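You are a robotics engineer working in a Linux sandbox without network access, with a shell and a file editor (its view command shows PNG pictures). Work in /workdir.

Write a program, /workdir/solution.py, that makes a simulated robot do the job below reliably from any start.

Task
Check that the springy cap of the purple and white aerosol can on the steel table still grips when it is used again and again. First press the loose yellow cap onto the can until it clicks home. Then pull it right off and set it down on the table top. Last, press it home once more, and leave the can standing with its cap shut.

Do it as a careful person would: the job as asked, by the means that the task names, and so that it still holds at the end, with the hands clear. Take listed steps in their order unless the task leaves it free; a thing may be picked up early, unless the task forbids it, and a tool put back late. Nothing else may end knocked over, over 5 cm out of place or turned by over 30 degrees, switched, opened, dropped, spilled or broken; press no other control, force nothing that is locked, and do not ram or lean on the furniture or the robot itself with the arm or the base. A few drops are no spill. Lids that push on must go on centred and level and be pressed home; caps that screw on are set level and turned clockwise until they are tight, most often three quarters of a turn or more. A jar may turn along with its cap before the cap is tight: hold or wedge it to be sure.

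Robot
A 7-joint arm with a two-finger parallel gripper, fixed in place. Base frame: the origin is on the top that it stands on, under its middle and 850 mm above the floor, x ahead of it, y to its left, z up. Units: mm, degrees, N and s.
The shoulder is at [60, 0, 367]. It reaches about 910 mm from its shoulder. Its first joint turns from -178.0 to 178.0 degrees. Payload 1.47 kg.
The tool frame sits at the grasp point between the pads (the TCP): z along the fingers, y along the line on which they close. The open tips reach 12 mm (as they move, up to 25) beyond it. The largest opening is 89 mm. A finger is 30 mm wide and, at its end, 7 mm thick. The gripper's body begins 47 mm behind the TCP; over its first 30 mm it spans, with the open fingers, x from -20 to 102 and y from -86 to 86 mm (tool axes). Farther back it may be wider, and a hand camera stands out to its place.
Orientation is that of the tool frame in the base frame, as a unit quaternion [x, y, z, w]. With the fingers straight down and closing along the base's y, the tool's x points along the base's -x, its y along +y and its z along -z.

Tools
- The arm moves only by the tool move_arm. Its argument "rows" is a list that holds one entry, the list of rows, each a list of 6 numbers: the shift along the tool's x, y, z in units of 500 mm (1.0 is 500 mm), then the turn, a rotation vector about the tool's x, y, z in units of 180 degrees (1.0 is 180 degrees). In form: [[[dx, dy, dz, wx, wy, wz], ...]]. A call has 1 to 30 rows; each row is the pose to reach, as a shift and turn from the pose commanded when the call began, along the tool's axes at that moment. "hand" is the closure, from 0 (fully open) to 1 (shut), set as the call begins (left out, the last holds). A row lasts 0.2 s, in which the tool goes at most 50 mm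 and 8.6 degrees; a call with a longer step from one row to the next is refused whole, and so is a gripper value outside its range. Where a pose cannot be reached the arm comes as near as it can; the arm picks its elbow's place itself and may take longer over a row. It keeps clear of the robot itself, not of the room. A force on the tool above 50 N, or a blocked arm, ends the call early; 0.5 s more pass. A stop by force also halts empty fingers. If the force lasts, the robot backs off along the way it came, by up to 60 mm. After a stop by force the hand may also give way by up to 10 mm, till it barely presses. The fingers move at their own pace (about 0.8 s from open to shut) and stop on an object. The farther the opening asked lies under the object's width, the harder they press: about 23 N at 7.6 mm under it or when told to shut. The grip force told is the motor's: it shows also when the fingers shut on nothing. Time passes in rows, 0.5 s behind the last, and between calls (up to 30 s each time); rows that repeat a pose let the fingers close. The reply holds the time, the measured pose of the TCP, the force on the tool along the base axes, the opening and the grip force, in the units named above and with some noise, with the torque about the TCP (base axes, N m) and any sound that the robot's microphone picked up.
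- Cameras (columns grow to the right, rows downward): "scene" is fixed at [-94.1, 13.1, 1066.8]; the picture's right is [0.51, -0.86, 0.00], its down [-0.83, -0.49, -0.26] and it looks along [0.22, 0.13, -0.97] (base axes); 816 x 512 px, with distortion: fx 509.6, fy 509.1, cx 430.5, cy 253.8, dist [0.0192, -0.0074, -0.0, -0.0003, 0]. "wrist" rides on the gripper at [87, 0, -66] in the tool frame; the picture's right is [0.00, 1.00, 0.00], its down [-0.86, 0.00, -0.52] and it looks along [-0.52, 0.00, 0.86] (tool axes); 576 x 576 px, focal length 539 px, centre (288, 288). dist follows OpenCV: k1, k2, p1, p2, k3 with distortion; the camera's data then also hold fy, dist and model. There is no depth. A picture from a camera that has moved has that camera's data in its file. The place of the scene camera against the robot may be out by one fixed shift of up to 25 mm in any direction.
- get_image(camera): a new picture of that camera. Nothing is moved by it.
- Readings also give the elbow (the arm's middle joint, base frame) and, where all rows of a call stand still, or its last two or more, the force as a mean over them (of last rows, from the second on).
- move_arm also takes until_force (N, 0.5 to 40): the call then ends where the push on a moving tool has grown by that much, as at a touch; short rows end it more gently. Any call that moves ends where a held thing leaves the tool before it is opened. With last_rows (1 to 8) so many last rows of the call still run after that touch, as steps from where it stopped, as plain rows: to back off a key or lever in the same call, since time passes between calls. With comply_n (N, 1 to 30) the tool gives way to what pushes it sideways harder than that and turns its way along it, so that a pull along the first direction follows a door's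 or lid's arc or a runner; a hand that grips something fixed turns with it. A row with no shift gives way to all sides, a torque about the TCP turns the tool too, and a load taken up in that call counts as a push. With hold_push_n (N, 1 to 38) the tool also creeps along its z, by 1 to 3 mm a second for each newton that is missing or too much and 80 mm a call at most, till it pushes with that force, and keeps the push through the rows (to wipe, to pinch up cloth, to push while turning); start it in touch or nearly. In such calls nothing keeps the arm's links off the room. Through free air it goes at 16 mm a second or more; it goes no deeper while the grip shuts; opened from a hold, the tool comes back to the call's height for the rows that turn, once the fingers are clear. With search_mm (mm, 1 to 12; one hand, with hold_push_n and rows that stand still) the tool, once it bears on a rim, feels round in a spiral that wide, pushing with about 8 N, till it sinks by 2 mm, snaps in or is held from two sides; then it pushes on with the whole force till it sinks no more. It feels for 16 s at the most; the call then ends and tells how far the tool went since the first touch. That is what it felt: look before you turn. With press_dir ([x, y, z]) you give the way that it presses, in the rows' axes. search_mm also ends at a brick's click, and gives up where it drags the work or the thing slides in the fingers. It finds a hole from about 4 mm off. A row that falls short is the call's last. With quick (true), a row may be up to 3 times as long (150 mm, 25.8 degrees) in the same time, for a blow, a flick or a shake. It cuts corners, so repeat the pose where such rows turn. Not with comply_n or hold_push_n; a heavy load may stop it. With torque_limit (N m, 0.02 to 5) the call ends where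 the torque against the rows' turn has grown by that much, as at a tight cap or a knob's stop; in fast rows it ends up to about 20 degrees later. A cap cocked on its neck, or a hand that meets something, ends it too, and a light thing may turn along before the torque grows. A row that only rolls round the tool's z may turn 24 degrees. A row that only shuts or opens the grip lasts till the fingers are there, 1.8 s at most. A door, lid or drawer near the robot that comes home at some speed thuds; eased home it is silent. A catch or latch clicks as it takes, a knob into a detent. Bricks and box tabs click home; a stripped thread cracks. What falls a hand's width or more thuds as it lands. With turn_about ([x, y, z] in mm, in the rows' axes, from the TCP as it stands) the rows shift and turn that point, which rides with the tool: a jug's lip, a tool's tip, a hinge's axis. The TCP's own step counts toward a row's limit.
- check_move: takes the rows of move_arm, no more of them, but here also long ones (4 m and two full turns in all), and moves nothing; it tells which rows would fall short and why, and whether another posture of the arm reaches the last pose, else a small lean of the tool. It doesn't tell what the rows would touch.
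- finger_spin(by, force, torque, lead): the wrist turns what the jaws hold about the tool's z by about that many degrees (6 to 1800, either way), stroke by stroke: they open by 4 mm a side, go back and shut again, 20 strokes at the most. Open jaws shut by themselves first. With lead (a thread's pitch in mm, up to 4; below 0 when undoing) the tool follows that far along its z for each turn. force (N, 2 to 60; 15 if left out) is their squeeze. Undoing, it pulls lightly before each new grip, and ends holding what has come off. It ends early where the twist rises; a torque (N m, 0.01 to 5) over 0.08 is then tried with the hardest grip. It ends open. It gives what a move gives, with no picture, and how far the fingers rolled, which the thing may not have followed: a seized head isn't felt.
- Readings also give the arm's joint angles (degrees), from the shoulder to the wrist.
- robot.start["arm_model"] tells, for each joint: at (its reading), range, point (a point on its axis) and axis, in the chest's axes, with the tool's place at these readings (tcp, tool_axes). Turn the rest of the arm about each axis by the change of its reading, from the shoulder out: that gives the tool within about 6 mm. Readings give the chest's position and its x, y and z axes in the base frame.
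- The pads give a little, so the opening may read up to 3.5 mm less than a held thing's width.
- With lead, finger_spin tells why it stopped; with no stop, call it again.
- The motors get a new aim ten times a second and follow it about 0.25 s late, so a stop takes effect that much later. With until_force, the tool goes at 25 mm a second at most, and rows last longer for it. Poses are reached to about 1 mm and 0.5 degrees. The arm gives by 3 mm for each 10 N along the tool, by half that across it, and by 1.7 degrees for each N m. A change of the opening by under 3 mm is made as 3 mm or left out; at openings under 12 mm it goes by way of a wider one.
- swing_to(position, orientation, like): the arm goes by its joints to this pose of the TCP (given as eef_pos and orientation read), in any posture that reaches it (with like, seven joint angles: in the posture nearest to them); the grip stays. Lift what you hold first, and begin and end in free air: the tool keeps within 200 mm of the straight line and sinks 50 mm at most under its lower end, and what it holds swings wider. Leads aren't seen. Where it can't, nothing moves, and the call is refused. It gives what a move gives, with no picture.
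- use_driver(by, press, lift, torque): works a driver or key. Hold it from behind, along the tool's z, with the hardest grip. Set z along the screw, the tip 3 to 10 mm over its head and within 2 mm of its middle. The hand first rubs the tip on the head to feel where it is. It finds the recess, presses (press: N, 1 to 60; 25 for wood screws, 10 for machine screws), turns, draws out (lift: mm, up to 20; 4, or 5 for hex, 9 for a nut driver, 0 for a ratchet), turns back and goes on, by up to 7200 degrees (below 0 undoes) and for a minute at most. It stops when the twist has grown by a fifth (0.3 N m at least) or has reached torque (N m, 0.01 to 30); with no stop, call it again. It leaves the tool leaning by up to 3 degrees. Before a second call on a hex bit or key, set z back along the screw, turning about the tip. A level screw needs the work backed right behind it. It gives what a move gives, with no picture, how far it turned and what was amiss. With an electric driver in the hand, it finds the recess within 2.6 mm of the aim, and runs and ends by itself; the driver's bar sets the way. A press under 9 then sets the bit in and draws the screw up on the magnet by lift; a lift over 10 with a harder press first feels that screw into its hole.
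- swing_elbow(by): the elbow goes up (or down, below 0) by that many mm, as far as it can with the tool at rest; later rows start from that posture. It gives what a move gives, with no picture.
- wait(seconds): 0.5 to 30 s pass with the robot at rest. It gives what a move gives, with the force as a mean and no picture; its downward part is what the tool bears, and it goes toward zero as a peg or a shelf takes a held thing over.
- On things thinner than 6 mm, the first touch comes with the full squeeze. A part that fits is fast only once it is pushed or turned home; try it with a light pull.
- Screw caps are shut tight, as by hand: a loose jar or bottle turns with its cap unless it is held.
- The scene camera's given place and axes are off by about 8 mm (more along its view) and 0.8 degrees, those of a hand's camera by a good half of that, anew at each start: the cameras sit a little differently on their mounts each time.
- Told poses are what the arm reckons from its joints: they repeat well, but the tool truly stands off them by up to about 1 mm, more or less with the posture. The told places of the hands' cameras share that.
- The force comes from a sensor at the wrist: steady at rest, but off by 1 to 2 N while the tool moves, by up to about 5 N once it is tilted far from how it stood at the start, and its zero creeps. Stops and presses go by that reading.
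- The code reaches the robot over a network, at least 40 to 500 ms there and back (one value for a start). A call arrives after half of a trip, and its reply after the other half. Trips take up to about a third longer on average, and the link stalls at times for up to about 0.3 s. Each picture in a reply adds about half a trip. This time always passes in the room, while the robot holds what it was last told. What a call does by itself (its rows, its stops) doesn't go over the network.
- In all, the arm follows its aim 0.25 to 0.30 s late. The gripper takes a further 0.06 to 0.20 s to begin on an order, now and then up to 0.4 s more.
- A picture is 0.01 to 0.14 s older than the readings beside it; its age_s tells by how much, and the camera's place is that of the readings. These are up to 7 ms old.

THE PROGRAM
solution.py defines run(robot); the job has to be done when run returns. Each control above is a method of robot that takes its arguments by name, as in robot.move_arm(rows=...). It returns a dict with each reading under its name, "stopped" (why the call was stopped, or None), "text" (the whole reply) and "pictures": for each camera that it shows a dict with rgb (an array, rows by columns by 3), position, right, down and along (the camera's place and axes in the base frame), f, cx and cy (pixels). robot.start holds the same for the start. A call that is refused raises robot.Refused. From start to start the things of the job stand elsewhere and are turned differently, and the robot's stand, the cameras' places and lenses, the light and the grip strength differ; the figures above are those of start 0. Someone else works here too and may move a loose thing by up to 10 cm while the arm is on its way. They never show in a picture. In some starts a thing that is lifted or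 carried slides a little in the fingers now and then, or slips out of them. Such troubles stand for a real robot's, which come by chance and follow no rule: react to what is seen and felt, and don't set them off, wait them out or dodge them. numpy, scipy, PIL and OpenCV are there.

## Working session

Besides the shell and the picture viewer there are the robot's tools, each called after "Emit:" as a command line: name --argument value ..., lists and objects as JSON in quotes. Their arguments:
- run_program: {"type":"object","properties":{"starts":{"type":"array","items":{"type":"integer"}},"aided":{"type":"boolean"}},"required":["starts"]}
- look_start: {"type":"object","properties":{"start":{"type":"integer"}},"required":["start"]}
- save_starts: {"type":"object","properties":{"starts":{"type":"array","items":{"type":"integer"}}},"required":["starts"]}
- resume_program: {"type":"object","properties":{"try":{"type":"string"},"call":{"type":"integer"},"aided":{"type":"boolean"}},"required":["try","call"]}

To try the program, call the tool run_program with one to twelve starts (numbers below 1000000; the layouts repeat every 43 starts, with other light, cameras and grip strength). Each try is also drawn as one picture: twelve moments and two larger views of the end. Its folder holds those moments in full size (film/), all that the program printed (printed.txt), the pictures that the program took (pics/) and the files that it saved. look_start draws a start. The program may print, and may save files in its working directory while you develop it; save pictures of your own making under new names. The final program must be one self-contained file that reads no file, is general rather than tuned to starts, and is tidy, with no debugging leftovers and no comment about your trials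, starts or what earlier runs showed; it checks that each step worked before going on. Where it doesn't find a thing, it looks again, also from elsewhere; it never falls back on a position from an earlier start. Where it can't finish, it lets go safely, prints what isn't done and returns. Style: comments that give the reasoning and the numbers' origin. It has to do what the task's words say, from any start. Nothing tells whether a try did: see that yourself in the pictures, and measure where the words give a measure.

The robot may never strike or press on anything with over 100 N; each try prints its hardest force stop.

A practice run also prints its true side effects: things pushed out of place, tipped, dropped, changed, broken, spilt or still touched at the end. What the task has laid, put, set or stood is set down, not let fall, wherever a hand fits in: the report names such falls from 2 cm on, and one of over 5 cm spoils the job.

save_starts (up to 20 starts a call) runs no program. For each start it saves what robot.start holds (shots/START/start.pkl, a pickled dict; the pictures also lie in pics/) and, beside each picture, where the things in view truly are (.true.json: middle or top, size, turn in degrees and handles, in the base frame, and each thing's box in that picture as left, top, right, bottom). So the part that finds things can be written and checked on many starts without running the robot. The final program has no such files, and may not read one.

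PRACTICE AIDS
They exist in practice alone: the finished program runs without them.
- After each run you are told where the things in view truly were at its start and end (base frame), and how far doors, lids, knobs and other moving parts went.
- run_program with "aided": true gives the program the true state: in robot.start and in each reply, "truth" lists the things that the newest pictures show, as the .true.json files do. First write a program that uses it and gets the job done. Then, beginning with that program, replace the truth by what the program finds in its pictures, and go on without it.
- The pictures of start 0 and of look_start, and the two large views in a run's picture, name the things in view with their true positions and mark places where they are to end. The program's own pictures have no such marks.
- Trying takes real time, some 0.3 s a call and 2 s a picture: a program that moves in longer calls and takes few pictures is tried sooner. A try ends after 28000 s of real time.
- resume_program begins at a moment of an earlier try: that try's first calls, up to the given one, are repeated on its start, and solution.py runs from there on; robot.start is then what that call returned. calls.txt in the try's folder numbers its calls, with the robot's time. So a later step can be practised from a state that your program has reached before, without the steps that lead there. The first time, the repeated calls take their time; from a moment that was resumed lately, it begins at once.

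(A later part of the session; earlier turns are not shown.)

Emit:
run_program --starts '[2,3,10,22,27,35]' --aided true

```text
start 2: the program ran to its end; ended at 132 s after 72 calls; force stops 0; side effects: none; picture: runs/039_start2/film.png
truly, at the start (base frame, mm): aerosol can middle [169.0, 177.0, 115.0], turned -68.0 degrees; lid middle [92.0, 304.0, 30.0], turned -45.0 degrees; lever of the door to the golf den middle [496.0, -7.0, 92.0], turned to -0.0 degrees (shut 0.0, open 40.0); nail brush middle [212.0, 354.0, 15.0], turned -45.0 degrees; white hand towel middle [205.0, 428.0, 272.0], its own corners [[141.0, 491.0, 73.0], [278.0, 367.0, 75.0], [281.0, 366.0, 107.0], [148.0, 499.0, 107.0]], 5% lying open
truly, at the end (base frame, mm): aerosol can middle [171.0, 177.0, 115.0], turned -67.0 degrees; lid middle [171.0, 177.0, 230.0], turned -69.0 degrees; white hand towel middle [205.0, 428.0, 272.0], its own corners [[141.0, 491.0, 73.0], [278.0, 367.0, 75.0], [281.0, 366.0, 107.0], [148.0, 499.0, 107.0]], 5% lying open; nail brush middle [212.0, 354.0, 15.0], turned -45.0 degrees; lever of the door to the golf den middle [496.0, -7.0, 92.0], turned to -0.0 degrees (shut 0.0, open 40.0)
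truly, parts that move: lever of the door to the golf den turns from 0 (shut) to 40 (open) degrees: -0 at the start, -0 to -0 on the way, -0 at the end
over/travel/rise [ 86.9 304.8 339.9] F [ 0.3 -0.1  0.4] w 88.7 [ 30 -35  46 134  21  84 -22]  
51 t96 press_cap/pick_cap/go_over/travel [ 84.7 314.8 339.7] F [-0.1 -0.1  0.2] w 88.7 [ 29 -32  48 132  20  84 -21]  
52 t97 press_cap/pick_cap [ 83.4 313.5 270.1] F [-0.3 -0.4  0.1] w 88.7   
53 t103 press_cap/pick_cap [ 84.7 314.  139.8] F [-0.2  0.   0. ] w 88.7   
54 press_cap/pick_cap/look PIC wrist [('aer', [171.0, 177.0, 115.0], 0), ('lid', [88.0, 313.0, 30.0], 0)]
55 t104 press_cap/pick_cap [ 83.5 312.7 100.2] F [ 0.1 -0.5  0.3] w 88.7   
56 t107 press_cap/pick_cap [ 83.9 314.1  33.1] F [ 0.3 -0.2  0.3] w 88.7   
57 t110 press_cap/pick_cap/grip [ 83.6 313.9  33.1] F [ 0.1 -0.2  0.6] w 55.1   
58 t111 press_cap/pick_cap [ 83.7 312.6  79.5] F [0.  0.  0.1] w 55.1   
59 t113 press_cap/pick_cap/rise [ 83.1 312.2 339.5] F [0.1 0.1 0.2] w 55.7   
60 t116 press_cap/go_over/travel [166.1 178.4 341.2] F [-0.2  0.   0.4] w 55.7 [ 26 -50  25 149  15  90 -21]  
61 press_cap/line_up/look PIC wrist [('aer', [171.0, 177.0, 115.0], 0), ('lid', [167.0, 180.0, 342.0], 0)]
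62 t118 press_cap/line_up [165.4 178.  283.6] F [-0.1 -0.1  0.3] w 55.7   
63 press_cap/line_up/look PIC wrist [('aer', [171.0, 177.0, 115.0], 0), ('lid', [166.0, 180.0, 284.0], 0)]
    rim [163.6 183.8 254.8] tilt [-0.4 -0.3] seat [167.9 180.1 199.4] tilt [ 0.  -0.1] diff [-4.3  3.8 55.4]
64 t120 press_cap/line_up [169.4 174.2 246.4] F [ 0.1 -0.2  0.2] w 64.4   
65 press_cap/line_up/look PIC wrist [('aer', [171.0, 177.0, 115.0], 0), ('lid', [170.0, 176.0, 249.0], 0)]
    rim [166.5 178.8 217.1] tilt [-0.2 -0.4] seat [168.  180.1 199.6] tilt [0.1 0. ] diff [-1.5 -1.3 17.6]
66 t123 press_cap/line_up [171.1 175.6 247.1] F [ 0.1 -0.2  0.4] w 64.4   
67 press_cap/line_up/look PIC wrist [('aer', [171.0, 177.0, 115.0], 0), ('lid', [172.0, 178.0, 250.0], 0)]
    rim [168.2 180.1 217.8] tilt [-0.  -0.3] seat [168.1 180.  199.6] tilt [ 0.1 -0. ] diff [ 0.1  0.1 18.2]
68 t127 press_cap [171.5 176.  227.6] F [-0.1 -0.1  0.7] w 64.4  stopped in row 14: the force on the tool changed b ['heard: snap']
69 t129 press_cap/release/grip [170.8 175.1 227.7] F [-0.1  0.   0.3] w 88.4   
70 t130 press_cap/release [170.4 174.6 295.6] F [0.1 0.1 0.5] w 88.4   
71 shut_can/look PIC wrist [('aer', [171.0, 177.0, 115.0], 0), ('lid', [171.0, 177.0, 230.0], 0)]
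    rim [167.  178.7 197. ] tilt [0.3 0.3] seat [167.8 180.  199.3] tilt [ 0.  -0.2] diff [-0.7 -1.3 -2.4]
Done
72 t132 rise [171.1 175.2 340.2] F [-0.3  0.   0.6] w 88.4

start 3: the program ran to its end; ended at 434 s after 232 calls; force stops 1, the hardest at 69 N; side effects: none; picture: runs/039_start3/film.png
truly, at the start (base frame, mm): aerosol can middle [402.0, 220.0, 115.0], turned -66.0 degrees; white hand towel middle [240.0, 393.0, 272.0], its own corners [[176.0, 456.0, 73.0], [313.0, 332.0, 75.0], [317.0, 331.0, 107.0], [183.0, 464.0, 107.0]], 5% lying open; lid middle [127.0, 269.0, 30.0], turned -45.0 degrees; nail brush middle [247.0, 318.0, 15.0], turned -45.0 degrees
truly, at the end (base frame, mm): aerosol can middle [406.0, 212.0, 115.0], turned -54.0 degrees; lid middle [406.0, 212.0, 230.0], turned -124.0 degrees; white hand towel middle [240.0, 393.0, 272.0], its own corners [[173.0, 456.0, 73.0], [314.0, 334.0, 75.0], [318.0, 333.0, 106.0], [181.0, 463.0, 107.0]], 5% lying open; lever of the door to the golf den middle [531.0, -42.0, 92.0], turned to -0.0 degrees (shut 0.0, open 40.0); nail brush middle [247.0, 318.0, 15.0], turned -45.0 degrees
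truly, parts that move: lever of the door to the golf den turns from 0 (shut) to 40 (open) degrees: -0 at the start, -0 to -0 on the way, -0 at the end
_can [169.5 140.1 233.1] F [ 1.1 -0.7 -0.7] w 89.0   
203 t399 return_can/grip_can/grip [170.  140.6 233.6] F [ 1.2 -1.   1.4] w 65.3   
204 t401 return_can/lift [169.8 140.6 243.3] F [ 0.5  0.  -6. ] w 64.6   
205 t402 return_can/carry [187.  127.3 243.3] F [ 0.6  0.2 -5.9] w 64.6   
206 t404 return_can/carry [197.9 127.3 242.8] F [ 0.8  0.1 -6.1] w 64.3   
207 t405 return_can/carry [209.4 126.5 243.3] F [ 0.8  0.2 -6.1] w 64.3   
208 t406 return_can/carry [220.2 126.2 243.4] F [ 0.9  0.  -6.1] w 64.3   
209 t407 return_can/carry [232.2 125.5 243.2] F [ 0.5  0.  -6.2] w 64.3   
210 t408 return_can/carry [243.3 125.5 243.3] F [ 0.8 -0.2 -5.9] w 64.3   
211 t410 return_can/carry [253.4 125.1 243.7] F [ 0.8  0.1 -6.1] w 64.3   
212 t411 return_can/carry [265.  124.  243.5] F [ 0.8  0.1 -6. ] w 64.3   
213 t412 return_can/carry [275.  130.2 242.8] F [ 0.8  0.5 -6.2] w 64.3   
214 t413 return_can/carry [283.8 135.9 242.7] F [ 0.6 -0.2 -6.1] w 64.3   
215 t414 return_can/carry [294.5 141.5 243.8] F [ 0.7  0.1 -6.4] w 64.3   
216 t415 return_can/carry [302.7 147.6 242.9] F [ 0.7  0.  -6.1] w 64.3   
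217 t416 return_can/carry [312.4 153.4 244.3] F [ 0.9  0.4 -6. ] w 64.3   
218 t417 return_can/carry [322.8 158.8 242.4] F [ 1.   0.2 -6. ] w 64.3   
219 t418 return_can/carry [331.6 165.1 243.5] F [ 0.9  0.3 -6.2] w 64.3   
220 t419 return_can/carry [341.7 170.3 243.7] F [ 0.7  0.2 -6.1] w 64.3   
221 t420 return_can/carry [350.8 176.3 243.3] F [ 0.8  0.2 -5.8] w 64.3   
222 t421 return_can/carry [360.8 181.9 243.6] F [ 1.1  0.3 -5.8] w 64.3   
223 t422 return_can/carry [369.8 188.3 243.5] F [ 0.7  0.3 -6. ] w 64.3   
224 t423 return_can/carry [379.8 193.6 243.2] F [ 0.6  0.4 -6.1] w 64.3   
225 t424 return_can/carry [388.6 199.7 243.1] F [ 0.8  0.5 -6.3] w 64.3   
226 t424 return_can/carry [398.1 205.1 243.2] F [ 0.8  0.2 -6.1] w 64.3   
227 t425 return_can/carry [408.6 210.8 243.3] F [ 0.5  0.  -5.9] w 64.3   
228 t428 return_can/stand_can [409.6 211.2 234. ] F [ 0.5  0.3 -3. ] w 64.3  stopped in row 11: the force on the tool changed b 
229 t430 return_can/release/grip [408.6 211.1 234.2] F [ 1.   0.4 -1.4] w 89.0   
230 t432 return_can/release [407.9 210.9 295.1] F [ 1.   0.4 -1.1] w 89.0   
231 shut_can/look PIC wrist [('aer', [406.0, 212.0, 115.0], 0), ('lid', [406.0, 212.0, 230.0], 0)]
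    rim [412.1 202.6 195.5] tilt [-1.1 -0.1] seat [411.5 202.5 196.4] tilt [-0.4  0.1] diff [ 0.6  0.1 -0.8]
Done
232 t434 rise [408.3 211.2 340.2] F [ 1.   0.6 -0.9] w 88.3

start 10: the program ran to its end; ended at 404 s after 185 calls; force stops 0; side effects: none; picture: runs/039_start10/film.png
truly, at the start (base frame, mm): aerosol can middle [94.0, -189.0, 115.0], turned 151.0 degrees; white hand towel middle [108.0, -448.0, 272.0], its own corners [[198.0, -447.0, 73.0], [13.0, -456.0, 75.0], [10.0, -458.0, 107.0], [198.0, -457.0, 107.0]], 5% lying open; lid middle [100.0, -280.0, 30.0], turned -180.0 degrees; cold lever of the sink tap middle [606.0, -383.0, 138.0], turned to 0.0 degrees (shut 0.0, open 80.0)
truly, at the end (base frame, mm): aerosol can middle [92.0, -188.0, 115.0], turned 148.0 degrees; lid middle [92.0, -188.0, 230.0], turned 174.0 degrees; white hand towel middle [108.0, -448.0, 272.0], its own corners [[198.0, -447.0, 73.0], [13.0, -456.0, 75.0], [10.0, -458.0, 107.0], [198.0, -457.0, 107.0]], 5% lying open; nail brush middle [50.0, -400.0, 15.0], turned -180.0 degrees
truly, parts that move: cold lever of the sink tap turns from 0 (shut) to 80 (open) degrees: 0 at the start, 0 to 0 on the way, 0 at the end
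e tool changed b ['heard: snap']
164 t364 press_cap/release/grip [  97.6 -155.6  230.9] F [-0.5 -0.  -0.7] w 88.4   
165 t366 press_cap/release [  97.5 -155.7  295.2] F [-0.5 -0.2 -1.1] w 88.4   
166 return_can/grip_can/shut_can/look PIC wrist [('aer', [99.0, -162.0, 115.0], 0), ('lid', [99.0, -162.0, 230.0], 0)]
    rim [  95.5 -159.   199.6] tilt [-0.1 -0.5] seat [  96.1 -160.9  203.3] tilt [-0.3 -0.2] diff [-0.6  1.8 -3.7]
167 return_can/grip_can/find/look PIC scene [('aer', [99.0, -162.0, 115.0], 0), ('lid', [99.0, -162.0, 230.0], 0)]
168 t369 return_can/grip_can/find/travel/rise [  98.1 -155.6  340. ] F [-0.5  0.  -0.9] w 88.4 [-89 -57   8 155   6  93  -6]  
169 t374 return_can/grip_can/find/travel [ -30.5 -195.3  339.5] F [-0.1 -0.6 -0.7] w 88.4 [-136  -54    6  156   17   82   69]  
170 return_can/grip_can/find/look PIC wrist [('aer', [99.0, -162.0, 115.0], 0), ('lid', [99.0, -162.0, 230.0], 0)]
171 t380 return_can/grip_can/go_over/travel [ 100.3 -161.1  340.3] F [-0.3  0.  -0.9] w 88.4 [-88 -55   9 154   5  93  -8]  
172 t381 return_can/grip_can [ 100.6 -160.9  294.1] F [-0.6 -0.1 -0.8] w 88.4   
173 return_can/grip_can/shut_can/look PIC wrist [('aer', [99.0, -162.0, 115.0], 0), ('lid', [99.0, -162.0, 230.0], 0)]
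    rim [  95.4 -159.   199.6] tilt [ 0.1 -0.8] seat [  96.  -160.8  202.8] tilt [-0.4 -0.2] diff [-0.7  1.8 -3.2]
174 t383 return_can/grip_can [  96.  -161.2  290.6] F [-0.8  0.1 -0.6] w 88.4   
175 t386 return_can/grip_can [  96.  -160.4  232.7] F [-0.3 -0.2 -0.9] w 88.4   
176 t388 return_can/grip_can [  96.1 -160.6  233. ] F [-0.5 -0.1 -0.8] w 88.4   
177 t390 return_can/grip_can/grip [  96.6 -160.7  233.3] F [ 0.  -0.1 -0.5] w 64.8   
178 t392 return_can/lift [  96.  -160.   242.6] F [-0.5 -0.  -5.9] w 64.8   
179 t394 return_can/carry [  96.3 -174.   242.7] F [-0.5 -0.2 -5.9] w 64.8   
180 t395 return_can/carry [  91.7 -187.2  243. ] F [-0.3 -0.4 -5.9] w 64.8   
181 t398 return_can/stand_can [  91.8 -188.7  233.3] F [-0.7  0.1 -3.9] w 64.8  stopped in row 10: the force on the tool changed b 
182 t400 return_can/release/grip [  92.  -187.1  233.1] F [-0.6 -0.1 -1.3] w 88.8   
183 t402 return_can/release [  92.1 -187.2  295.8] F [-0.6 -0.2 -0.9] w 88.8   
184 shut_can/look PIC wrist [('aer', [92.0, -188.0, 115.0], 0), ('lid', [92.0, -188.0, 230.0], 0)]
    rim [  89.1 -184.7  199.5] tilt [-0.1 -0.6] seat [  89.5 -186.3  202.4] tilt [-0.4 -0.2] diff [-0.4  1.7 -2.9]
Done
185 t404 rise [  91.7 -187.3  339.7] F [-0.5 -0.1 -0.7] w 88.8

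start 22: the program ran to its end; ended at 184 s after 116 calls; force stops 0; side effects: none; picture: runs/039_start22/film.png
truly, at the start (base frame, mm): aerosol can middle [277.0, -102.0, 115.0], turned -126.0 degrees; white hand towel middle [398.0, 107.0, 272.0], its own corners [[397.0, 198.0, 73.0], [406.0, 13.0, 75.0], [408.0, 10.0, 107.0], [407.0, 198.0, 107.0]], 5% lying open; lid middle [230.0, 100.0, 30.0], turned -90.0 degrees
truly, at the end (base frame, mm): aerosol can middle [275.0, -104.0, 115.0], turned -130.0 degrees; lid middle [275.0, -104.0, 230.0], turned -62.0 degrees; white hand towel middle [398.0, 107.0, 272.0], its own corners [[397.0, 198.0, 73.0], [406.0, 13.0, 75.0], [408.0, 10.0, 107.0], [407.0, 198.0, 107.0]], 5% lying open; nail brush middle [350.0, 50.0, 15.0], turned -90.0 degrees; lever of the door to the golf den middle [295.0, -405.0, 92.0], turned to -0.0 degrees (shut 0.0, open 40.0)
truly, parts that move: lever of the door to the golf den turns from 0 (shut) to 40 (open) degrees: -0 at the start, -0 to -0 on the way, -0 at the end
7.2]
90 t150 press_cap [ 177.  -113.8  232.8] F [0.  0.7 0.6] w 64.6  stopped in row 15: the force on the tool changed b ['heard: snap']
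91 t152 press_cap/release/grip [ 176.3 -113.3  232.7] F [ 0.1  0.4 -0.2] w 89.0   
92 t154 press_cap/release [ 176.3 -113.   295. ] F [ 0.4  0.  -0.3] w 89.0   
93 return_can/grip_can/shut_can/look PIC wrist [('aer', [171.0, -108.0, 115.0], 0), ('lid', [171.0, -108.0, 230.0], 0)]
    rim [ 175.  -111.6  205.1] tilt [ 0.9 -0.3] seat [ 175.9 -112.4  206.6] tilt [0.4 0.1] diff [-0.9  0.8 -1.5]
94 t155 return_can/grip_can [ 175.7 -112.7  290.1] F [ 0.2 -0.1 -0.1] w 89.0   
95 t158 return_can/grip_can [ 176.3 -112.3  232.7] F [ 0.   0.3 -0.2] w 89.0   
96 t159 return_can/grip_can [ 176.5 -112.5  233.1] F [ 0.1  0.3 -0.2] w 89.0   
97 t161 return_can/grip_can/grip [ 176.4 -112.7  233.1] F [-0.2 -0.  -0.1] w 64.6   
98 t163 return_can/lift [ 176.7 -112.2  243.2] F [ 0.2  0.2 -5.3] w 64.3   
99 t164 return_can/carry [ 175.5 -112.9  243.1] F [ 0.2 -0.1 -5.3] w 64.3   
100 t165 return_can/carry [ 184.8 -109.7  243.6] F [ 0.2  0.2 -4.8] w 64.3   
101 t167 return_can/carry [ 192.6 -110.1  242.4] F [ 0.   0.2 -5.2] w 64.3   
102 t168 return_can/carry [ 201.8 -108.   243.9] F [ 0.2  0.  -5.1] w 64.3   
103 t169 return_can/carry [ 210.3 -106.3  242.4] F [ 0.1  0.1 -5. ] w 64.3   
104 t170 return_can/carry [ 219.1 -105.8  243.8] F [ 0.2  0.1 -5.5] w 64.3   
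105 t171 return_can/carry [ 227.4 -104.1  242.7] F [ 0.   0.3 -5.4] w 64.3   
106 t172 return_can/carry [ 235.3 -103.8  242.8] F [ 0.1  0.5 -5.3] w 64.3   
107 t173 return_can/carry [ 245.  -101.   244.1] F [ 0.1  0.2 -5.2] w 64.3   
108 t174 return_can/carry [ 252.8 -100.7  243.2] F [ 0.   0.1 -5.3] w 64.3   
109 t175 return_can/carry [261.6 -98.7 242.7] F [ 0.2  0.1 -5.4] w 64.3   
110 t176 return_can/carry [270.6 -98.4 244. ] F [-0.1 -0.1 -5. ] w 64.3   
111 t176 return_can/carry [278.4 -96.6 242.3] F [ 0.2  0.1 -5.2] w 64.3   
112 t179 return_can/stand_can [279.1 -96.4 233.4] F [-0.7  0.  -2.4] w 64.3  stopped in row 10: the force on the tool changed b 
113 t181 return_can/release/grip [279.1 -96.4 233.4] F [-0.1  0.1 -0.6] w 88.3   
114 t182 return_can/release [277.9 -96.  295.3] F [ 0.2  0.1 -0.4] w 88.3   
115 shut_can/look PIC wrist [('aer', [275.0, -104.0, 115.0], 0), ('lid', [275.0, -104.0, 230.0], 0)]
    rim [275.7 -99.  205.1] tilt [0.  0.9] seat [276.1 -98.  205.5] tilt [-0.2  0.2] diff [-0.3 -1.  -0.4]
Done
116 t184 rise [277.8 -96.4 340.4] F [ 0.1  0.2 -0.3] w 88.3

start 27: the program crashed; ended at 124 s after 87 calls; force stops 2, the hardest at 50 N; side effects: tile foam can was pushed out of place; tile foam can/cap is still touched; picture: runs/039_start27/film.png
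truly, at the start (base frame, mm): aerosol can middle [393.0, 232.0, 115.0], turned 107.0 degrees; white hand towel middle [275.0, 357.0, 272.0], its own corners [[211.0, 421.0, 73.0], [348.0, 296.0, 75.0], [352.0, 296.0, 106.0], [218.0, 429.0, 107.0]], 5% lying open; paper roll of the paper towel holder middle [236.0, 358.0, 826.0], turned to 0.0 degrees (shut 0.0, open 360.0); lid middle [163.0, 233.0, 30.0], turned -45.0 degrees; nail brush middle [283.0, 283.0, 15.0], turned -45.0 degrees
truly, at the end (base frame, mm): aerosol can middle [165.0, 228.0, 115.0], turned -47.0 degrees; lid middle [165.0, 229.0, 230.0], turned -42.0 degrees; white hand towel middle [275.0, 358.0, 272.0], its own corners [[209.0, 421.0, 73.0], [348.0, 298.0, 75.0], [352.0, 297.0, 106.0], [216.0, 429.0, 108.0]], 5% lying open; nail brush middle [283.0, 283.0, 15.0], turned -45.0 degrees
truly, parts that move: paper roll of the paper towel holder turns from 0 (shut) to 360 (open) degrees: 0 at the start, 0 to 0 on the way, 0 at the end
7 pull_cap/carry [207.2 127.1 243.2] F [ 0.4 -0.2 -3.9] w 64.4   
75 t109 pull_cap/lift [206.7 126.4 252.9] F [ 0.3 -0.4 -4. ] w 64.4   
76 t110 pull_cap [206.9 126.5 294.4] F [ 0.  -0.6 -4.6] w 64.4   
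77 look PIC wrist [('aer', [206.0, 120.0, 176.0], 1), ('lid', [207.0, 122.0, 291.0], 1)]
78 t111 set_down_cap/go_over/travel/rise [206.6 126.5 340.6] F [ 0.4 -0.5 -4. ] w 64.4 [ 38 -51   9 153  -1  87 -42]  
79 t114 set_down_cap/go_over/travel [167.8 234.1 339.6] F [ 0.  -0.9 -3.9] w 64.4 [ 32 -37  27 142  14  84 -11]  
80 set_down_cap/look PIC wrist [('aer', [164.0, 228.0, 222.0], 1), ('lid', [166.0, 230.0, 337.0], 1)]
81 t115 set_down_cap [168.  231.9 270.3] F [-0.1 -0.3 -3.5] w 64.4   
82 t118 set_down_cap [168.7 232.9 233.3] F [-0.1 -0.5 -1.8] w 64.4  stopped in row 2: the force on the tool changed by 
Not done: the cap meets something above the table
83 t119 let_go/set_down_cap/go_over/travel/rise [168.5 232.1 339.8] F [ 0.3 -0.3 -3.5] w 64.4 [ 33 -37  26 142  14  84 -11]  
84 t120 let_go/set_down_cap/go_over/travel [167.7 233.5 340.6] F [ 0.2 -0.4 -4. ] w 64.4 [ 33 -37  26 142  14  84 -11]  
85 let_go/set_down_cap/look PIC wrist [('aer', [165.0, 228.0, 222.0], 1), ('lid', [165.0, 229.0, 337.0], 1)]
86 t121 let_go/set_down_cap [167.1 232.6 269.9] F [ 0.3 -0.2 -3.2] w 64.4   
87 t124 let_go/set_down_cap [167.6 233.5 233.4] F [ 0.  -0.6 -1.6] w 64.4  stopped in row 2: the force on the tool changed by 
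Traceback (most recent call last):
  File "solution.py", line 651, in run
    if not job.set_down_cap(rest):
           ~~~~~~~~~~~~~~~~^^^^^^
  File "solution.py", line 441, in set_down_cap
    raise Failure("the cap meets something above the table")
<run_path>.Failure: the cap meets something above the table

During handling of the above exception, another exception occurred:

Traceback (most recent call last):
  File "solution.py", line 699, in run
    _run(Spy(robot))
    ~~~~^^^^^^^^^^^^
  File "solution.py", line 661, in run
    job.let_go()
    ~~~~~~~~~~^^
  File "solution.py", line 637, in let_go
    self.set_down_cap(self.rests[0])
    ~~~~~~~~~~~~~~~~~^^^^^^^^^^^^^^^
  File "solution.py", line 441, in set_down_cap
    raise Failure("the cap meets something above the table")
<run_path>.Failure: the cap meets something above the table

start 35: the program ran to its end; ended at 110 s after 54 calls; force stops 0; side effects: none; picture: runs/039_start35/film.png
truly, at the start (base frame, mm): aerosol can middle [78.0, -189.0, 115.0], turned -157.0 degrees; white hand towel middle [428.0, -205.0, 272.0], its own corners [[492.0, -140.0, 73.0], [367.0, -277.0, 75.0], [366.0, -281.0, 106.0], [500.0, -147.0, 107.0]], 5% lying open; nail brush middle [354.0, -212.0, 15.0], turned -135.0 degrees; lid middle [304.0, -92.0, 30.0], turned -135.0 degrees
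truly, at the end (base frame, mm): aerosol can middle [78.0, -189.0, 115.0], turned -157.0 degrees; steel side table top [189.0, -52.0, 0.0], turned -135.0 degrees; lever of the door to the golf den middle [-7.0, -496.0, 92.0], turned to -0.0 degrees (shut 0.0, open 40.0)
truly, parts that move: lever of the door to the golf den turns from 0 (shut) to 40 (open) degrees: -0 at the start, -0 to -0 on the way, -0 at the end
0.  0.3 0.3] w 88.7 [-137  -54    1  156   13   81   74]  
33 press_cap/pick_cap/find/look PIC wrist [('aer', [78.0, -189.0, 115.0], 0)]
34 t69 press_cap/pick_cap/grip [ -54.9 -182.   339.7] F [-0.1  0.3  0.2] w 88.7   
35 t75 press_cap/pick_cap/go_over/travel [294.6 -84.7 339.7] F [ 0.1 -0.1  0.2] w 88.7 [-86 -69  36 152  45  96  70]  
36 t76 press_cap/pick_cap [294.2 -85.  270.5] F [0.1 0.  0.3] w 88.7   
37 t79 press_cap/pick_cap [294.2 -84.2 204.9] F [0.1 0.1 0.2] w 88.7   ["out of reach, approached as far as the arm can: row 3 (row 3: the arm would meet the robot's body; short by 33"]
38 press_cap/pick_cap/find/look PIC scene [('aer', [78.0, -189.0, 115.0], 0), ('lid', [304.0, -92.0, 30.0], 0)]
39 t81 press_cap/pick_cap/find/travel/rise [294.1 -84.1 339.9] F [0.1 0.1 0. ] w 88.7 [-85 -68  36 152  44  95  71]  
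40 t85 press_cap/pick_cap/find/travel [ 160.7 -189.6  340.4] F [0.1 0.1 0.1] w 88.7 [-102  -57   19  155   26   88   58]  
41 press_cap/pick_cap/find/look PIC wrist [('aer', [78.0, -189.0, 115.0], 0), ('lid', [304.0, -92.0, 30.0], 0)]
42 t88 press_cap/pick_cap/find/travel [ -56.  -181.8  339.6] F [0.1 0.2 0.1] w 88.7 [-136  -54    0  156   12   81   75]  
43 press_cap/pick_cap/find/look PIC wrist [('aer', [78.0, -189.0, 115.0], 0)]
44 t90 press_cap/pick_cap/grip [ -55.  -181.8  339.6] F [ 0.1  0.3 -0. ] w 88.7   
45 t96 press_cap/pick_cap/go_over/travel [295.7 -84.1 339.1] F [0.2 0.2 0. ] w 88.7 [-86 -70  37 153  45  96  75]  
46 t97 press_cap/pick_cap [294.9 -84.6 270.5] F [0.2 0.  0.2] w 88.7   
47 t100 press_cap/pick_cap [295.8 -84.3 212.2] F [0.2 0.1 0.2] w 88.7   ["out of reach, approached as far as the arm can: row 2 (row 2: the arm would meet the robot's body; short by 7."]
48 press_cap/pick_cap/find/look PIC scene [('aer', [78.0, -189.0, 115.0], 0), ('lid', [304.0, -92.0, 30.0], 0)]
49 t102 press_cap/pick_cap/find/travel/rise [294.9 -84.5 339.5] F [0.3 0.3 0.1] w 88.7 [-86 -70  36 153  45  96  75]  
50 t105 press_cap/pick_cap/find/travel [ 162.5 -188.8  340.2] F [0.4 0.1 0.1] w 88.7 [-102  -58   19  155   27   88   57]  
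51 press_cap/pick_cap/find/look PIC wrist [('aer', [78.0, -189.0, 115.0], 0), ('lid', [304.0, -92.0, 30.0], 0)]
52 t108 press_cap/pick_cap/find/travel [ -55.5 -181.9  339.3] F [0.2 0.1 0.3] w 88.7 [-136  -54    1  156   12   81   74]  
53 press_cap/pick_cap/find/look PIC wrist [('aer', [78.0, -189.0, 115.0], 0)]
Not done: the cap could not be picked up
54 t110 let_go/grip [ -55.2 -182.   339.3] F [0.2 0.1 0.2] w 88.7
```

```bash
cd /workdir/dev; python brief.py 039
```

```text
039_start10 t 404 pics 22 1:FIND@ f 20:PRESS+,[,0.1,0.5,18.4] 43:STOP@pull_cap/rub 45:STOP@pull_cap/rub 79:STOP@pull_cap/rub 81:STOP@pull_cap/rub 131:pop@rub[96, -158, 248] strokes 36 163:PRESS+,[-0.2,0.4,18.4] 167:FIND@return_can/grip_can f Done
039_start2 t 132 pics 19 1:FIND@ f 6:SHORT@find/travel f f 28:PRESS+,[-0.1,-0.2,18.1] 36:pop@lift[166, 181, 243] 68:PRESS+,[,0.1,0.1,18.2] Done
039_start22 t 184 pics 23 1:FIND@ f f 22:FIND@press_cap f 32:PRESS+,[-0.3,0.3,20.,] 58:pop@rub[171, -112, 247] strokes 1 90:PRESS+,[-0.3,-0.5,17.2] Done
039_start3 t 434 pics 46 1:FIND@ f f 26:PRESS+,[,0.9,0.6,18.5] 77:pop@rub[162, 128, 251] strokes 8 85:LOST@set_down_cap 87:FIND@ f 113:FIND@press_cap f 123:STOP@press_cap/line_up 125:FIND@press_cap f 131:FIND@press_cap 132:LOST@press_cap/find/travel 132:STOP@press_cap/find/travel f 134:thud@grip[257, 88, 340] 140:FIND@press_cap/pick_cap f f 153:STOP@press_cap/pick_cap 155:FIND@press_cap/pick_cap f 177:PRESS+,[-0.9,-0.6,18.8] 187:pop@carry[187, 128, 245] 196:PRESS+,[-0.9,0.3,20.2] Done
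039_start35 t 110 pics 17 1:FIND@ f 7:SHORT@press_cap/pick_cap 8:FIND@press_cap/pick_cap f f 17:SHORT@press_cap/pick_cap 18:FIND@press_cap/pick_cap f f 27:SHORT@press_cap/pick_cap 28:FIND@press_cap/pick_cap f f 37:SHORT@press_cap/pick_cap 38:FIND@press_cap/pick_cap f f 47:SHORT@press_cap/pick_cap 48:FIND@press_cap/pick_cap f f Not done: the cap could not be picked up
```

```bash
cd /workdir/runs; sed -n '/^76 /,/^197 /p' 039_start3/printed.txt | cut -c1-190 | grep -v "^1[0-1][0-9] .*pick_cap" | head -130
```

```text
76 t141 pull_cap/rub [167.8 127.2 239.4] F [ 0.  -0.3 -5.2] w 64.6   
77 t145 pull_cap/rub [162.1 127.9 250.8] F [ 0.1 -0.1 -0.5] w 64.6   ['heard: pop']
78 t147 pull_cap/lift [161.8 127.4 259.1] F [ 0.3 -0.1 -0.8] w 64.6   
79 t148 pull_cap [161.3 127.5 294.6] F [ 0.4 -0.1 -0.5] w 64.6   
80 look PIC wrist [('aer', [175.0, 127.0, 115.0], 0), ('lid', [160.0, 127.0, 289.0], 1)]
81 t150 set_down_cap/go_over/travel/rise [161.8 127.1 340.1] F [ 0.2 -0.1 -0.7] w 64.3 [ 40 -56   8 155   5  93  -5]  
82 t152 set_down_cap/go_over/travel [114.8 272.4 339.9] F [ 0.2 -0.3 -0.4] w 64.3 [ 51 -31  23 139  10  82 -11]  
83 set_down_cap/look PIC wrist [('aer', [175.0, 127.0, 115.0], 0), ('lid', [114.0, 271.0, 334.0], 2)]
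84 t154 set_down_cap [115.  271.6 271. ] F [ 0.3 -0.1 -0.3] w 64.3   
85 t162 set_down_cap [115.2 271.6  66.1] F [ 0.  -0.2 -0.6] w 30.7  stopped in row 6: the held thing left the tool; th 
86 t165 grip [115.2 271.5  65.9] F [ 0.3  0.1 -0.4] w 89.0   
87 find/look PIC scene [('aer', [175.0, 127.0, 115.0], 0), ('lid', [117.0, 327.0, 33.0], 89)]
88 t168 find/travel/rise [115.1 271.2 340.3] F [ 0.7 -0.1 -0.2] w 89.0 [ 48 -32  26 140  11  82 -13]  
89 t173 find/travel [223.7 140.4 340. ] F [ 0.3  0.  -0.5] w 89.0 [  6 -56  16 155  24  86  61]  
90 find/look PIC wrist [('aer', [175.0, 127.0, 115.0], 0), ('lid', [120.0, 327.0, 33.0], 90)]
91 t175 press_cap/pick_cap/grip [223.6 140.4 340.1] F [ 0.3 -0.1 -0.6] w 89.0   
92 t179 press_cap/pick_cap/go_over/travel [138.8 309.7 340.4] F [ 0.3  0.1 -0.5] w 89.0 [ 29 -29  34 136  24  80  31]  
93 t180 press_cap/pick_cap [138.8 309.2 271.1] F [ 0.3  0.1 -0.8] w 89.0   
94 t186 press_cap/pick_cap [139.6 309.3 139.4] F [ 0.4 -0.1 -0.6] w 89.0   
95 press_cap/pick_cap/look PIC wrist [('lid', [120.0, 327.0, 33.0], 90)]
96 t188 press_cap/pick_cap/grip [139.6 309.2 139.4] F [ 0.4 -0.1 -0.6] w 89.0   
97 t190 press_cap/pick_cap/go_over/travel/rise [138.8 309.1 340.3] F [ 0.6  0.1 -0.5] w 89.0 [ 29 -29  34 136  24  80  31]  
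98 t196 press_cap/pick_cap/go_over/travel [102.7 206.8 339.5] F [ 0.6  0.2 -0.5] w 89.0 [ 79 -54   9 156  -4  81 -77]  
99 t199 press_cap/pick_cap/go_over/travel [128.3 335.6 339.4] F [ 0.5  0.2 -0.7] w 89.0 [  92  -32   -7  146  -15   60 -120]  
108 t223 press_cap/go_over/travel [167.2 144.  339.5] F [ 0.3  0.  -0.7] w 56.0 [ 44 -52   9 153   4  90 -17]  
109 t226 press_cap/go_over/travel [183.4 135.2 340.1] F [ 0.4 -0.2 -0.7] w 56.0 [ 36 -50   9 152   6  90  -5]  
110 press_cap/line_up/look PIC wrist [('aer', [175.0, 127.0, 115.0], 0), ('lid', [164.0, 134.0, 340.0], 93)]
111 t228 press_cap/line_up [183.2 136.1 262.8] F [-0.6 -0.9  4. ] w 56.3   
112 press_cap/line_up/look PIC wrist [('aer', [175.0, 127.0, 115.0], 0), ('lid', [164.0, 134.0, 263.0], 93)]
113 press_cap/find/look PIC scene [('aer', [175.0, 127.0, 115.0], 0), ('lid', [164.0, 134.0, 263.0], 93)]
114 t230 press_cap/find/travel/rise [183.3 135.2 336.9] F [ 0.3 -0.4 -1.1] w 56.3 [ 36 -50   8 153   5  90  -4]  
115 t234 press_cap/find/travel [252.8  93.9 341.3] F [ 0.3  0.1 -0.8] w 56.3 [ -2 -55  11 155  20  84  66]  
116 press_cap/find/look PIC wrist [('aer', [175.0, 127.0, 115.0], 0), ('lid', [258.0, 113.0, 341.0], 94)]
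117 t239 press_cap/go_over/travel [186.6 133.3 340.1] F [ 0.3 -0.1 -0.8] w 49.9 [ 36 -51   8 152   5  90  -4]  
118 press_cap/line_up/look PIC wrist [('aer', [175.0, 127.0, 115.0], 0), ('lid', [168.0, 140.0, 335.0], 110)]
119 t241 press_cap/line_up [188.9 136.4 274.2] F [ 1.2  0.2 18.7] w 49.9   
120 press_cap/line_up/look PIC wrist [('aer', [175.0, 127.0, 115.0], 0), ('lid', [169.0, 141.0, 270.0], 109)]
    rim [186.6 157.7 272.6] tilt [ 0.  -1.3] seat [167.1 135.6 198.7] tilt [0.5 0.1] diff [19.5 22.2 73.9]
121 t243 press_cap/line_up [170.  114.5 275.6] F [ 1.4  0.7 22.8] w 50.6   
122 press_cap/line_up/look PIC wrist [('aer', [166.0, 116.0, 118.0], 7), ('lid', [150.0, 119.0, 272.0], 109)]
    rim [160.1 128.4 265.8] tilt [ 1.  -1.8] seat [154.3 120.9 202.8] tilt [-0.2 -0.2] diff [ 5.9  7.4 63. ]
123 t246 press_cap/line_up [168.  111.1 258.7] F [ 0.4 -0.4 -1.6] w 55.7  stopped in row 6: the force on the tool passed its 
124 press_cap/line_up/look PIC wrist [('aer', [174.0, 123.0, 116.0], 2), ('lid', [150.0, 117.0, 268.0], 113)]
125 press_cap/find/look PIC scene [('aer', [180.0, 123.0, 116.0], 1), ('lid', [150.0, 117.0, 268.0], 113)]
126 t248 press_cap/find/travel/rise [168.5 111.7 341.5] F [ 0.3 -0.2 -0.7] w 51.8 [ 35 -59   7 156   5  94  -5]  
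127 t252 press_cap/find/travel [246.3 108.1 339.8] F [ 0.3 -0.1 -0.9] w 51.8 [  0 -55  12 155  21  84  64]  
128 press_cap/find/look PIC wrist [('aer', [178.0, 125.0, 115.0], 0), ('lid', [255.0, 126.0, 348.0], 113)]
129 t257 press_cap/go_over/travel [187.2 131.5 339.7] F [ 0.4 -0.2 -0.9] w 51.2 [ 35 -51   8 152   5  90  -4]  
130 press_cap/line_up/look PIC wrist [('aer', [178.0, 125.0, 115.0], 0), ('lid', [168.0, 137.0, 347.0], 114)]
131 press_cap/find/look PIC scene [('aer', [178.0, 125.0, 115.0], 0), ('lid', [168.0, 137.0, 347.0], 114)]
132 t262 press_cap/find/travel [257.1  87.5 340.3] F [ 0.8  0.  -1.2] w 28.2 [ -3 -54  10 155  20  84  66] stopped in row 18: the held thing left the tool; t 
133 press_cap/find/look PIC wrist [('aer', [178.0, 125.0, 115.0], 0), ('lid', [291.0, 109.0, 124.0], 117)]
134 t265 press_cap/pick_cap/grip [257.   87.5 340.1] F [ 0.4  0.1 -0.9] w 89.0   ['heard: thud']
135 t271 press_cap/pick_cap/go_over/travel [225.7 111.9 339.5] F [ 0.3  0.2 -0.5] w 89.0 [ 48 -52  -2 154 -11  86 -49]  
136 t275 press_cap/pick_cap/go_over/travel [341.7 201.  341.2] F [ 0.8  0.3 -0.8] w 89.0 [  85  -46  -40  147  -37   65 -139]  
137 t276 press_cap/pick_cap [339.8 200.3 270.6] F [ 0.6  0.4 -0.7] w 89.0   
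138 t282 press_cap/pick_cap [340.8 201.  139.5] F [ 0.6  0.2 -0.7] w 89.0   
139 press_cap/pick_cap/look PIC wrist [('aer', [178.0, 125.0, 115.0], 0), ('lid', [288.0, 94.0, 30.0], 0)]
140 press_cap/pick_cap/find/look PIC scene [('aer', [178.0, 125.0, 115.0], 0)]
141 t285 press_cap/pick_cap/find/travel/rise [339.8 201.4 339.6] F [ 0.5  0.3 -1.1] w 89.0 [  85  -46  -40  147  -37   65 -139]  
142 t290 press_cap/pick_cap/find/travel [121.1 206.  340.4] F [ 0.6  0.3 -0.8] w 89.0 [ 79 -54   6 156  -8  80 -80]  
143 press_cap/pick_cap/find/look PIC wrist [('aer', [178.0, 125.0, 115.0], 0), ('lid', [288.0, 94.0, 30.0], 0)]
144 t292 press_cap/pick_cap/find/travel [151.  195.  340.5] F [ 0.6  0.3 -0.8] w 89.0 [ 74 -54   3 156  -9  80 -78]  
145 press_cap/pick_cap/find/look PIC wrist [('aer', [178.0, 125.0, 115.0], 0), ('lid', [288.0, 94.0, 30.0], 0)]
146 t294 press_cap/pick_cap/grip [150.7 195.1 340.4] F [ 0.6  0.2 -0.7] w 89.0   
147 t300 press_cap/pick_cap/go_over/travel [223.6  91.7 340.4] F [ 0.5 -0.1 -1.2] w 89.0 [ 15 -51   5 153   9  89  26]  
148 t302 press_cap/pick_cap/go_over/travel [282.4  83.  339.5] F [ 0.8  0.1 -0.9] w 89.0 [  1 -44   7 150  15  81  52]  
149 t303 press_cap/pick_cap [280.8  83.  270.6] F [ 0.8  0.  -0.9] w 89.0   
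150 t309 press_cap/pick_cap [281.8  82.5 139.7] F [ 0.7 -0.1 -0.9] w 89.0   
151 press_cap/pick_cap/look PIC wrist [('aer', [178.0, 125.0, 115.0], 0), ('lid', [288.0, 94.0, 30.0], 0)]
152 t311 press_cap/pick_cap [296.5 102.8 100.5] F [ 0.4 -0.5 -1. ] w 89.0   
153 t313 press_cap/pick_cap [296.7 102.6  72. ] F [ 0.8  0.1 -1.1] w 89.0  stopped in row 2: the force on the tool changed by 
154 t314 press_cap/pick_cap/grip [296.1 101.8  71.9] F [ 0.8  0.1 -1.1] w 89.0   
155 press_cap/pick_cap/find/look PIC scene [('aer', [178.0, 125.0, 115.0], 0), ('lid', [289.0, 95.0, 30.0], 0)]
156 t317 press_cap/pick_cap/find/travel/rise [294.7 102.  340.3] F [ 0.5  0.  -1. ] w 89.0 [  4 -41   8 149  16  78  55]  
157 t320 press_cap/pick_cap/find/travel [268.5 -53.9 340.3] F [ 0.7  0.1 -1. ] w 89.0 [-19 -54  -6 156   7  80  80]  
158 press_cap/pick_cap/find/look PIC wrist [('aer', [178.0, 125.0, 115.0], 0), ('lid', [289.0, 95.0, 30.0], 0)]
159 t322 press_cap/pick_cap/grip [268.6 -53.7 340.3] F [ 0.7  0.1 -1. ] w 89.0   
160 t325 press_cap/pick_cap/go_over/travel [302.4  94.5 340. ] F [ 0.7  0.  -1.2] w 89.0 [  2 -42   8 150  17  76  67]  
161 t326 press_cap/pick_cap [301.8  94.6 270.1] F [ 0.8  0.  -1.1] w 89.0   
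162 t332 press_cap/pick_cap [302.3  94.6 140.1] F [ 0.5  0.  -0.9] w 89.0   
163 press_cap/pick_cap/look PIC wrist [('aer', [178.0, 125.0, 115.0], 0), ('lid', [289.0, 95.0, 30.0], 0)]
164 t333 press_cap/pick_cap [299.7 101.6 100.7] F [ 0.6 -0.1 -0.9] w 89.0   
165 t337 press_cap/pick_cap [298.2 100.8  32.7] F [ 0.7  0.3 -1.1] w 89.0   
166 t340 press_cap/pick_cap/grip [298.6 100.2  33.6] F [0.4 0.1 2.5] w 57.0   
167 t341 press_cap/pick_cap [298.5 101.3  78.8] F [ 0.4  0.  -1.3] w 56.3   
168 t343 press_cap/pick_cap/rise [298.  102.4 340.3] F [ 0.8  0.  -1.2] w 56.3   
169 t348 press_cap/go_over/travel [188.9 130.2 339.2] F [ 0.8 -0.1 -1. ] w 56.3 [ 43 -50   1 153   1  89   2]  
170 press_cap/line_up/look PIC wrist [('aer', [178.0, 125.0, 115.0], 0), ('lid', [189.0, 131.0, 336.0], 0)]
171 t349 press_cap/line_up [189.4 130.3 291.3] F [ 0.7  0.1 -1.1] w 56.3   
172 press_cap/line_up/look PIC wrist [('aer', [178.0, 125.0, 115.0], 0), ('lid', [190.0, 131.0, 288.0], 0)]
    rim [182.2 139.6 255.4] tilt [0.5 0. ] seat [169.9 134.  198.6] tilt [0.7 0.2] diff [12.4  5.6 56.8]
173 t352 press_cap/line_up [177.4 125.5 291.2] F [ 0.7 -0.1 -1. ] w 56.3   
174 press_cap/line_up/look PIC wrist [('aer', [178.0, 125.0, 115.0], 0), ('lid', [178.0, 126.0, 288.0], 0)]
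    rim [170.2 134.8 255.4] tilt [0.5 0.1] seat [169.7 133.9 198.4] tilt [0.7 0.3] diff [ 0.5  0.9 57. ]
175 t355 press_cap/line_up [176.7 123.9 251.7] F [ 0.7 -0.1 -0.8] w 65.6   
176 press_cap/line_up/look PIC wrist [('aer', [178.0, 125.0, 115.0], 0), ('lid', [177.0, 125.0, 250.0], 0)]
    rim [169.2 133.3 217. ] tilt [ 0.5 -0. ] seat [170.1 133.9 198.2] tilt [0.8 0.4] diff [-0.9 -0.6 18.8]
177 t359 press_cap [178.  124.9 231.6] F [-0.2 -0.1 -0.2] w 64.6  stopped in row 15: the force on the tool changed b ['heard: snap']
178 t361 press_cap/release/grip [177.1 124.3 231.3] F [ 0.5  0.  -0.8] w 89.0   
179 t363 press_cap/release [176.9 124.1 295.3] F [ 0.7  0.  -0.9] w 89.0   
180 return_can/grip_can/shut_can/look PIC wrist [('aer', [177.0, 124.0, 115.0], 0), ('lid', [177.0, 124.0, 230.0], 0)]
    rim [168.2 132.8 195.8] tilt [1.2 0.4] seat [169.2 133.7 198.3] tilt [0.6 0.2] diff [-1.1 -0.9 -2.5]
181 t364 return_can/grip_can [169.2 133.7 290.2] F [ 0.7  0.1 -0.9] w 89.0   
182 t367 return_can/grip_can [169.4 133.2 232.4] F [ 0.8 -0.6 -0.9] w 89.0   
183 t368 return_can/grip_can [169.6 133.4 232.7] F [ 0.9 -0.6 -1. ] w 89.0   
184 t371 return_can/grip_can/grip [169.5 133.6 233.1] F [ 1.2 -0.6 -0.7] w 65.9   
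185 t373 return_can/lift [169.1 133.8 243.3] F [ 0.6 -0.2 -6. ] w 64.6   
186 t374 return_can/carry [176.8 128.2 243.1] F [ 0.8 -0.3 -5.9] w 64.6   
187 t375 return_can/carry [186.7 128.  245. ] F [-0.2  0.   0.2] w 65.3   ['heard: pop']
188 t377 return_can/lift [187.  128.2 254.7] F [ 0.7 -0.  -1.2] w 65.3   
189 t378 return_can/press_cap/go_over/travel/rise [186.4 127.9 338.6] F [ 0.9  0.  -1.4] w 65.3 [ 38 -51   3 153   4  90  10]  
190 t379 return_can/press_cap/go_over/travel [187.2 127.4 339.5] F [ 0.8  0.  -1.2] w 65.3 [ 38 -51   2 153   4  90  10]  
191 return_can/press_cap/line_up/look PIC wrist [('aer', [176.0, 130.0, 115.0], 0), ('lid', [184.0, 126.0, 327.0], 2)]
192 t381 return_can/press_cap/line_up [187.4 127.6 303.2] F [ 0.9  0.1 -1. ] w 65.3   
193 return_can/press_cap/line_up/look PIC wrist [('aer', [176.0, 130.0, 115.0], 0), ('lid', [184.0, 126.0, 290.0], 1)]
    rim [177.1 136.  255.3] tilt [-1.9 -0.7] seat [170.  140.1 198.8] tilt [0.7 0.1] diff [ 7.1 -4.1 56.5]
194 t383 return_can/press_cap/line_up [179.5 132.2 264.7] F [ 0.9 -0.1 -1.1] w 65.3   
195 return_can/press_cap/line_up/look PIC wrist [('aer', [176.0, 130.0, 115.0], 0), ('lid', [176.0, 130.0, 252.0], 1)]
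    rim [169.2 140.4 218.5] tilt [ 1.4 -0.4] seat [170.2 140.1 198.3] tilt [0.8 0.2] diff [-0.9  0.3 20.2]
196 t388 return_can/press_cap [180.8 132.6 242.8] F [ 1.  -0.4 -0.9] w 64.6  stopped in row 15: the force on the tool changed b ['heard: snap']
197 t390 return_can/press_cap/release/grip [180.5 131.7 242.8] F [ 0.9 -0.2 -0.9] w 89.0   
```

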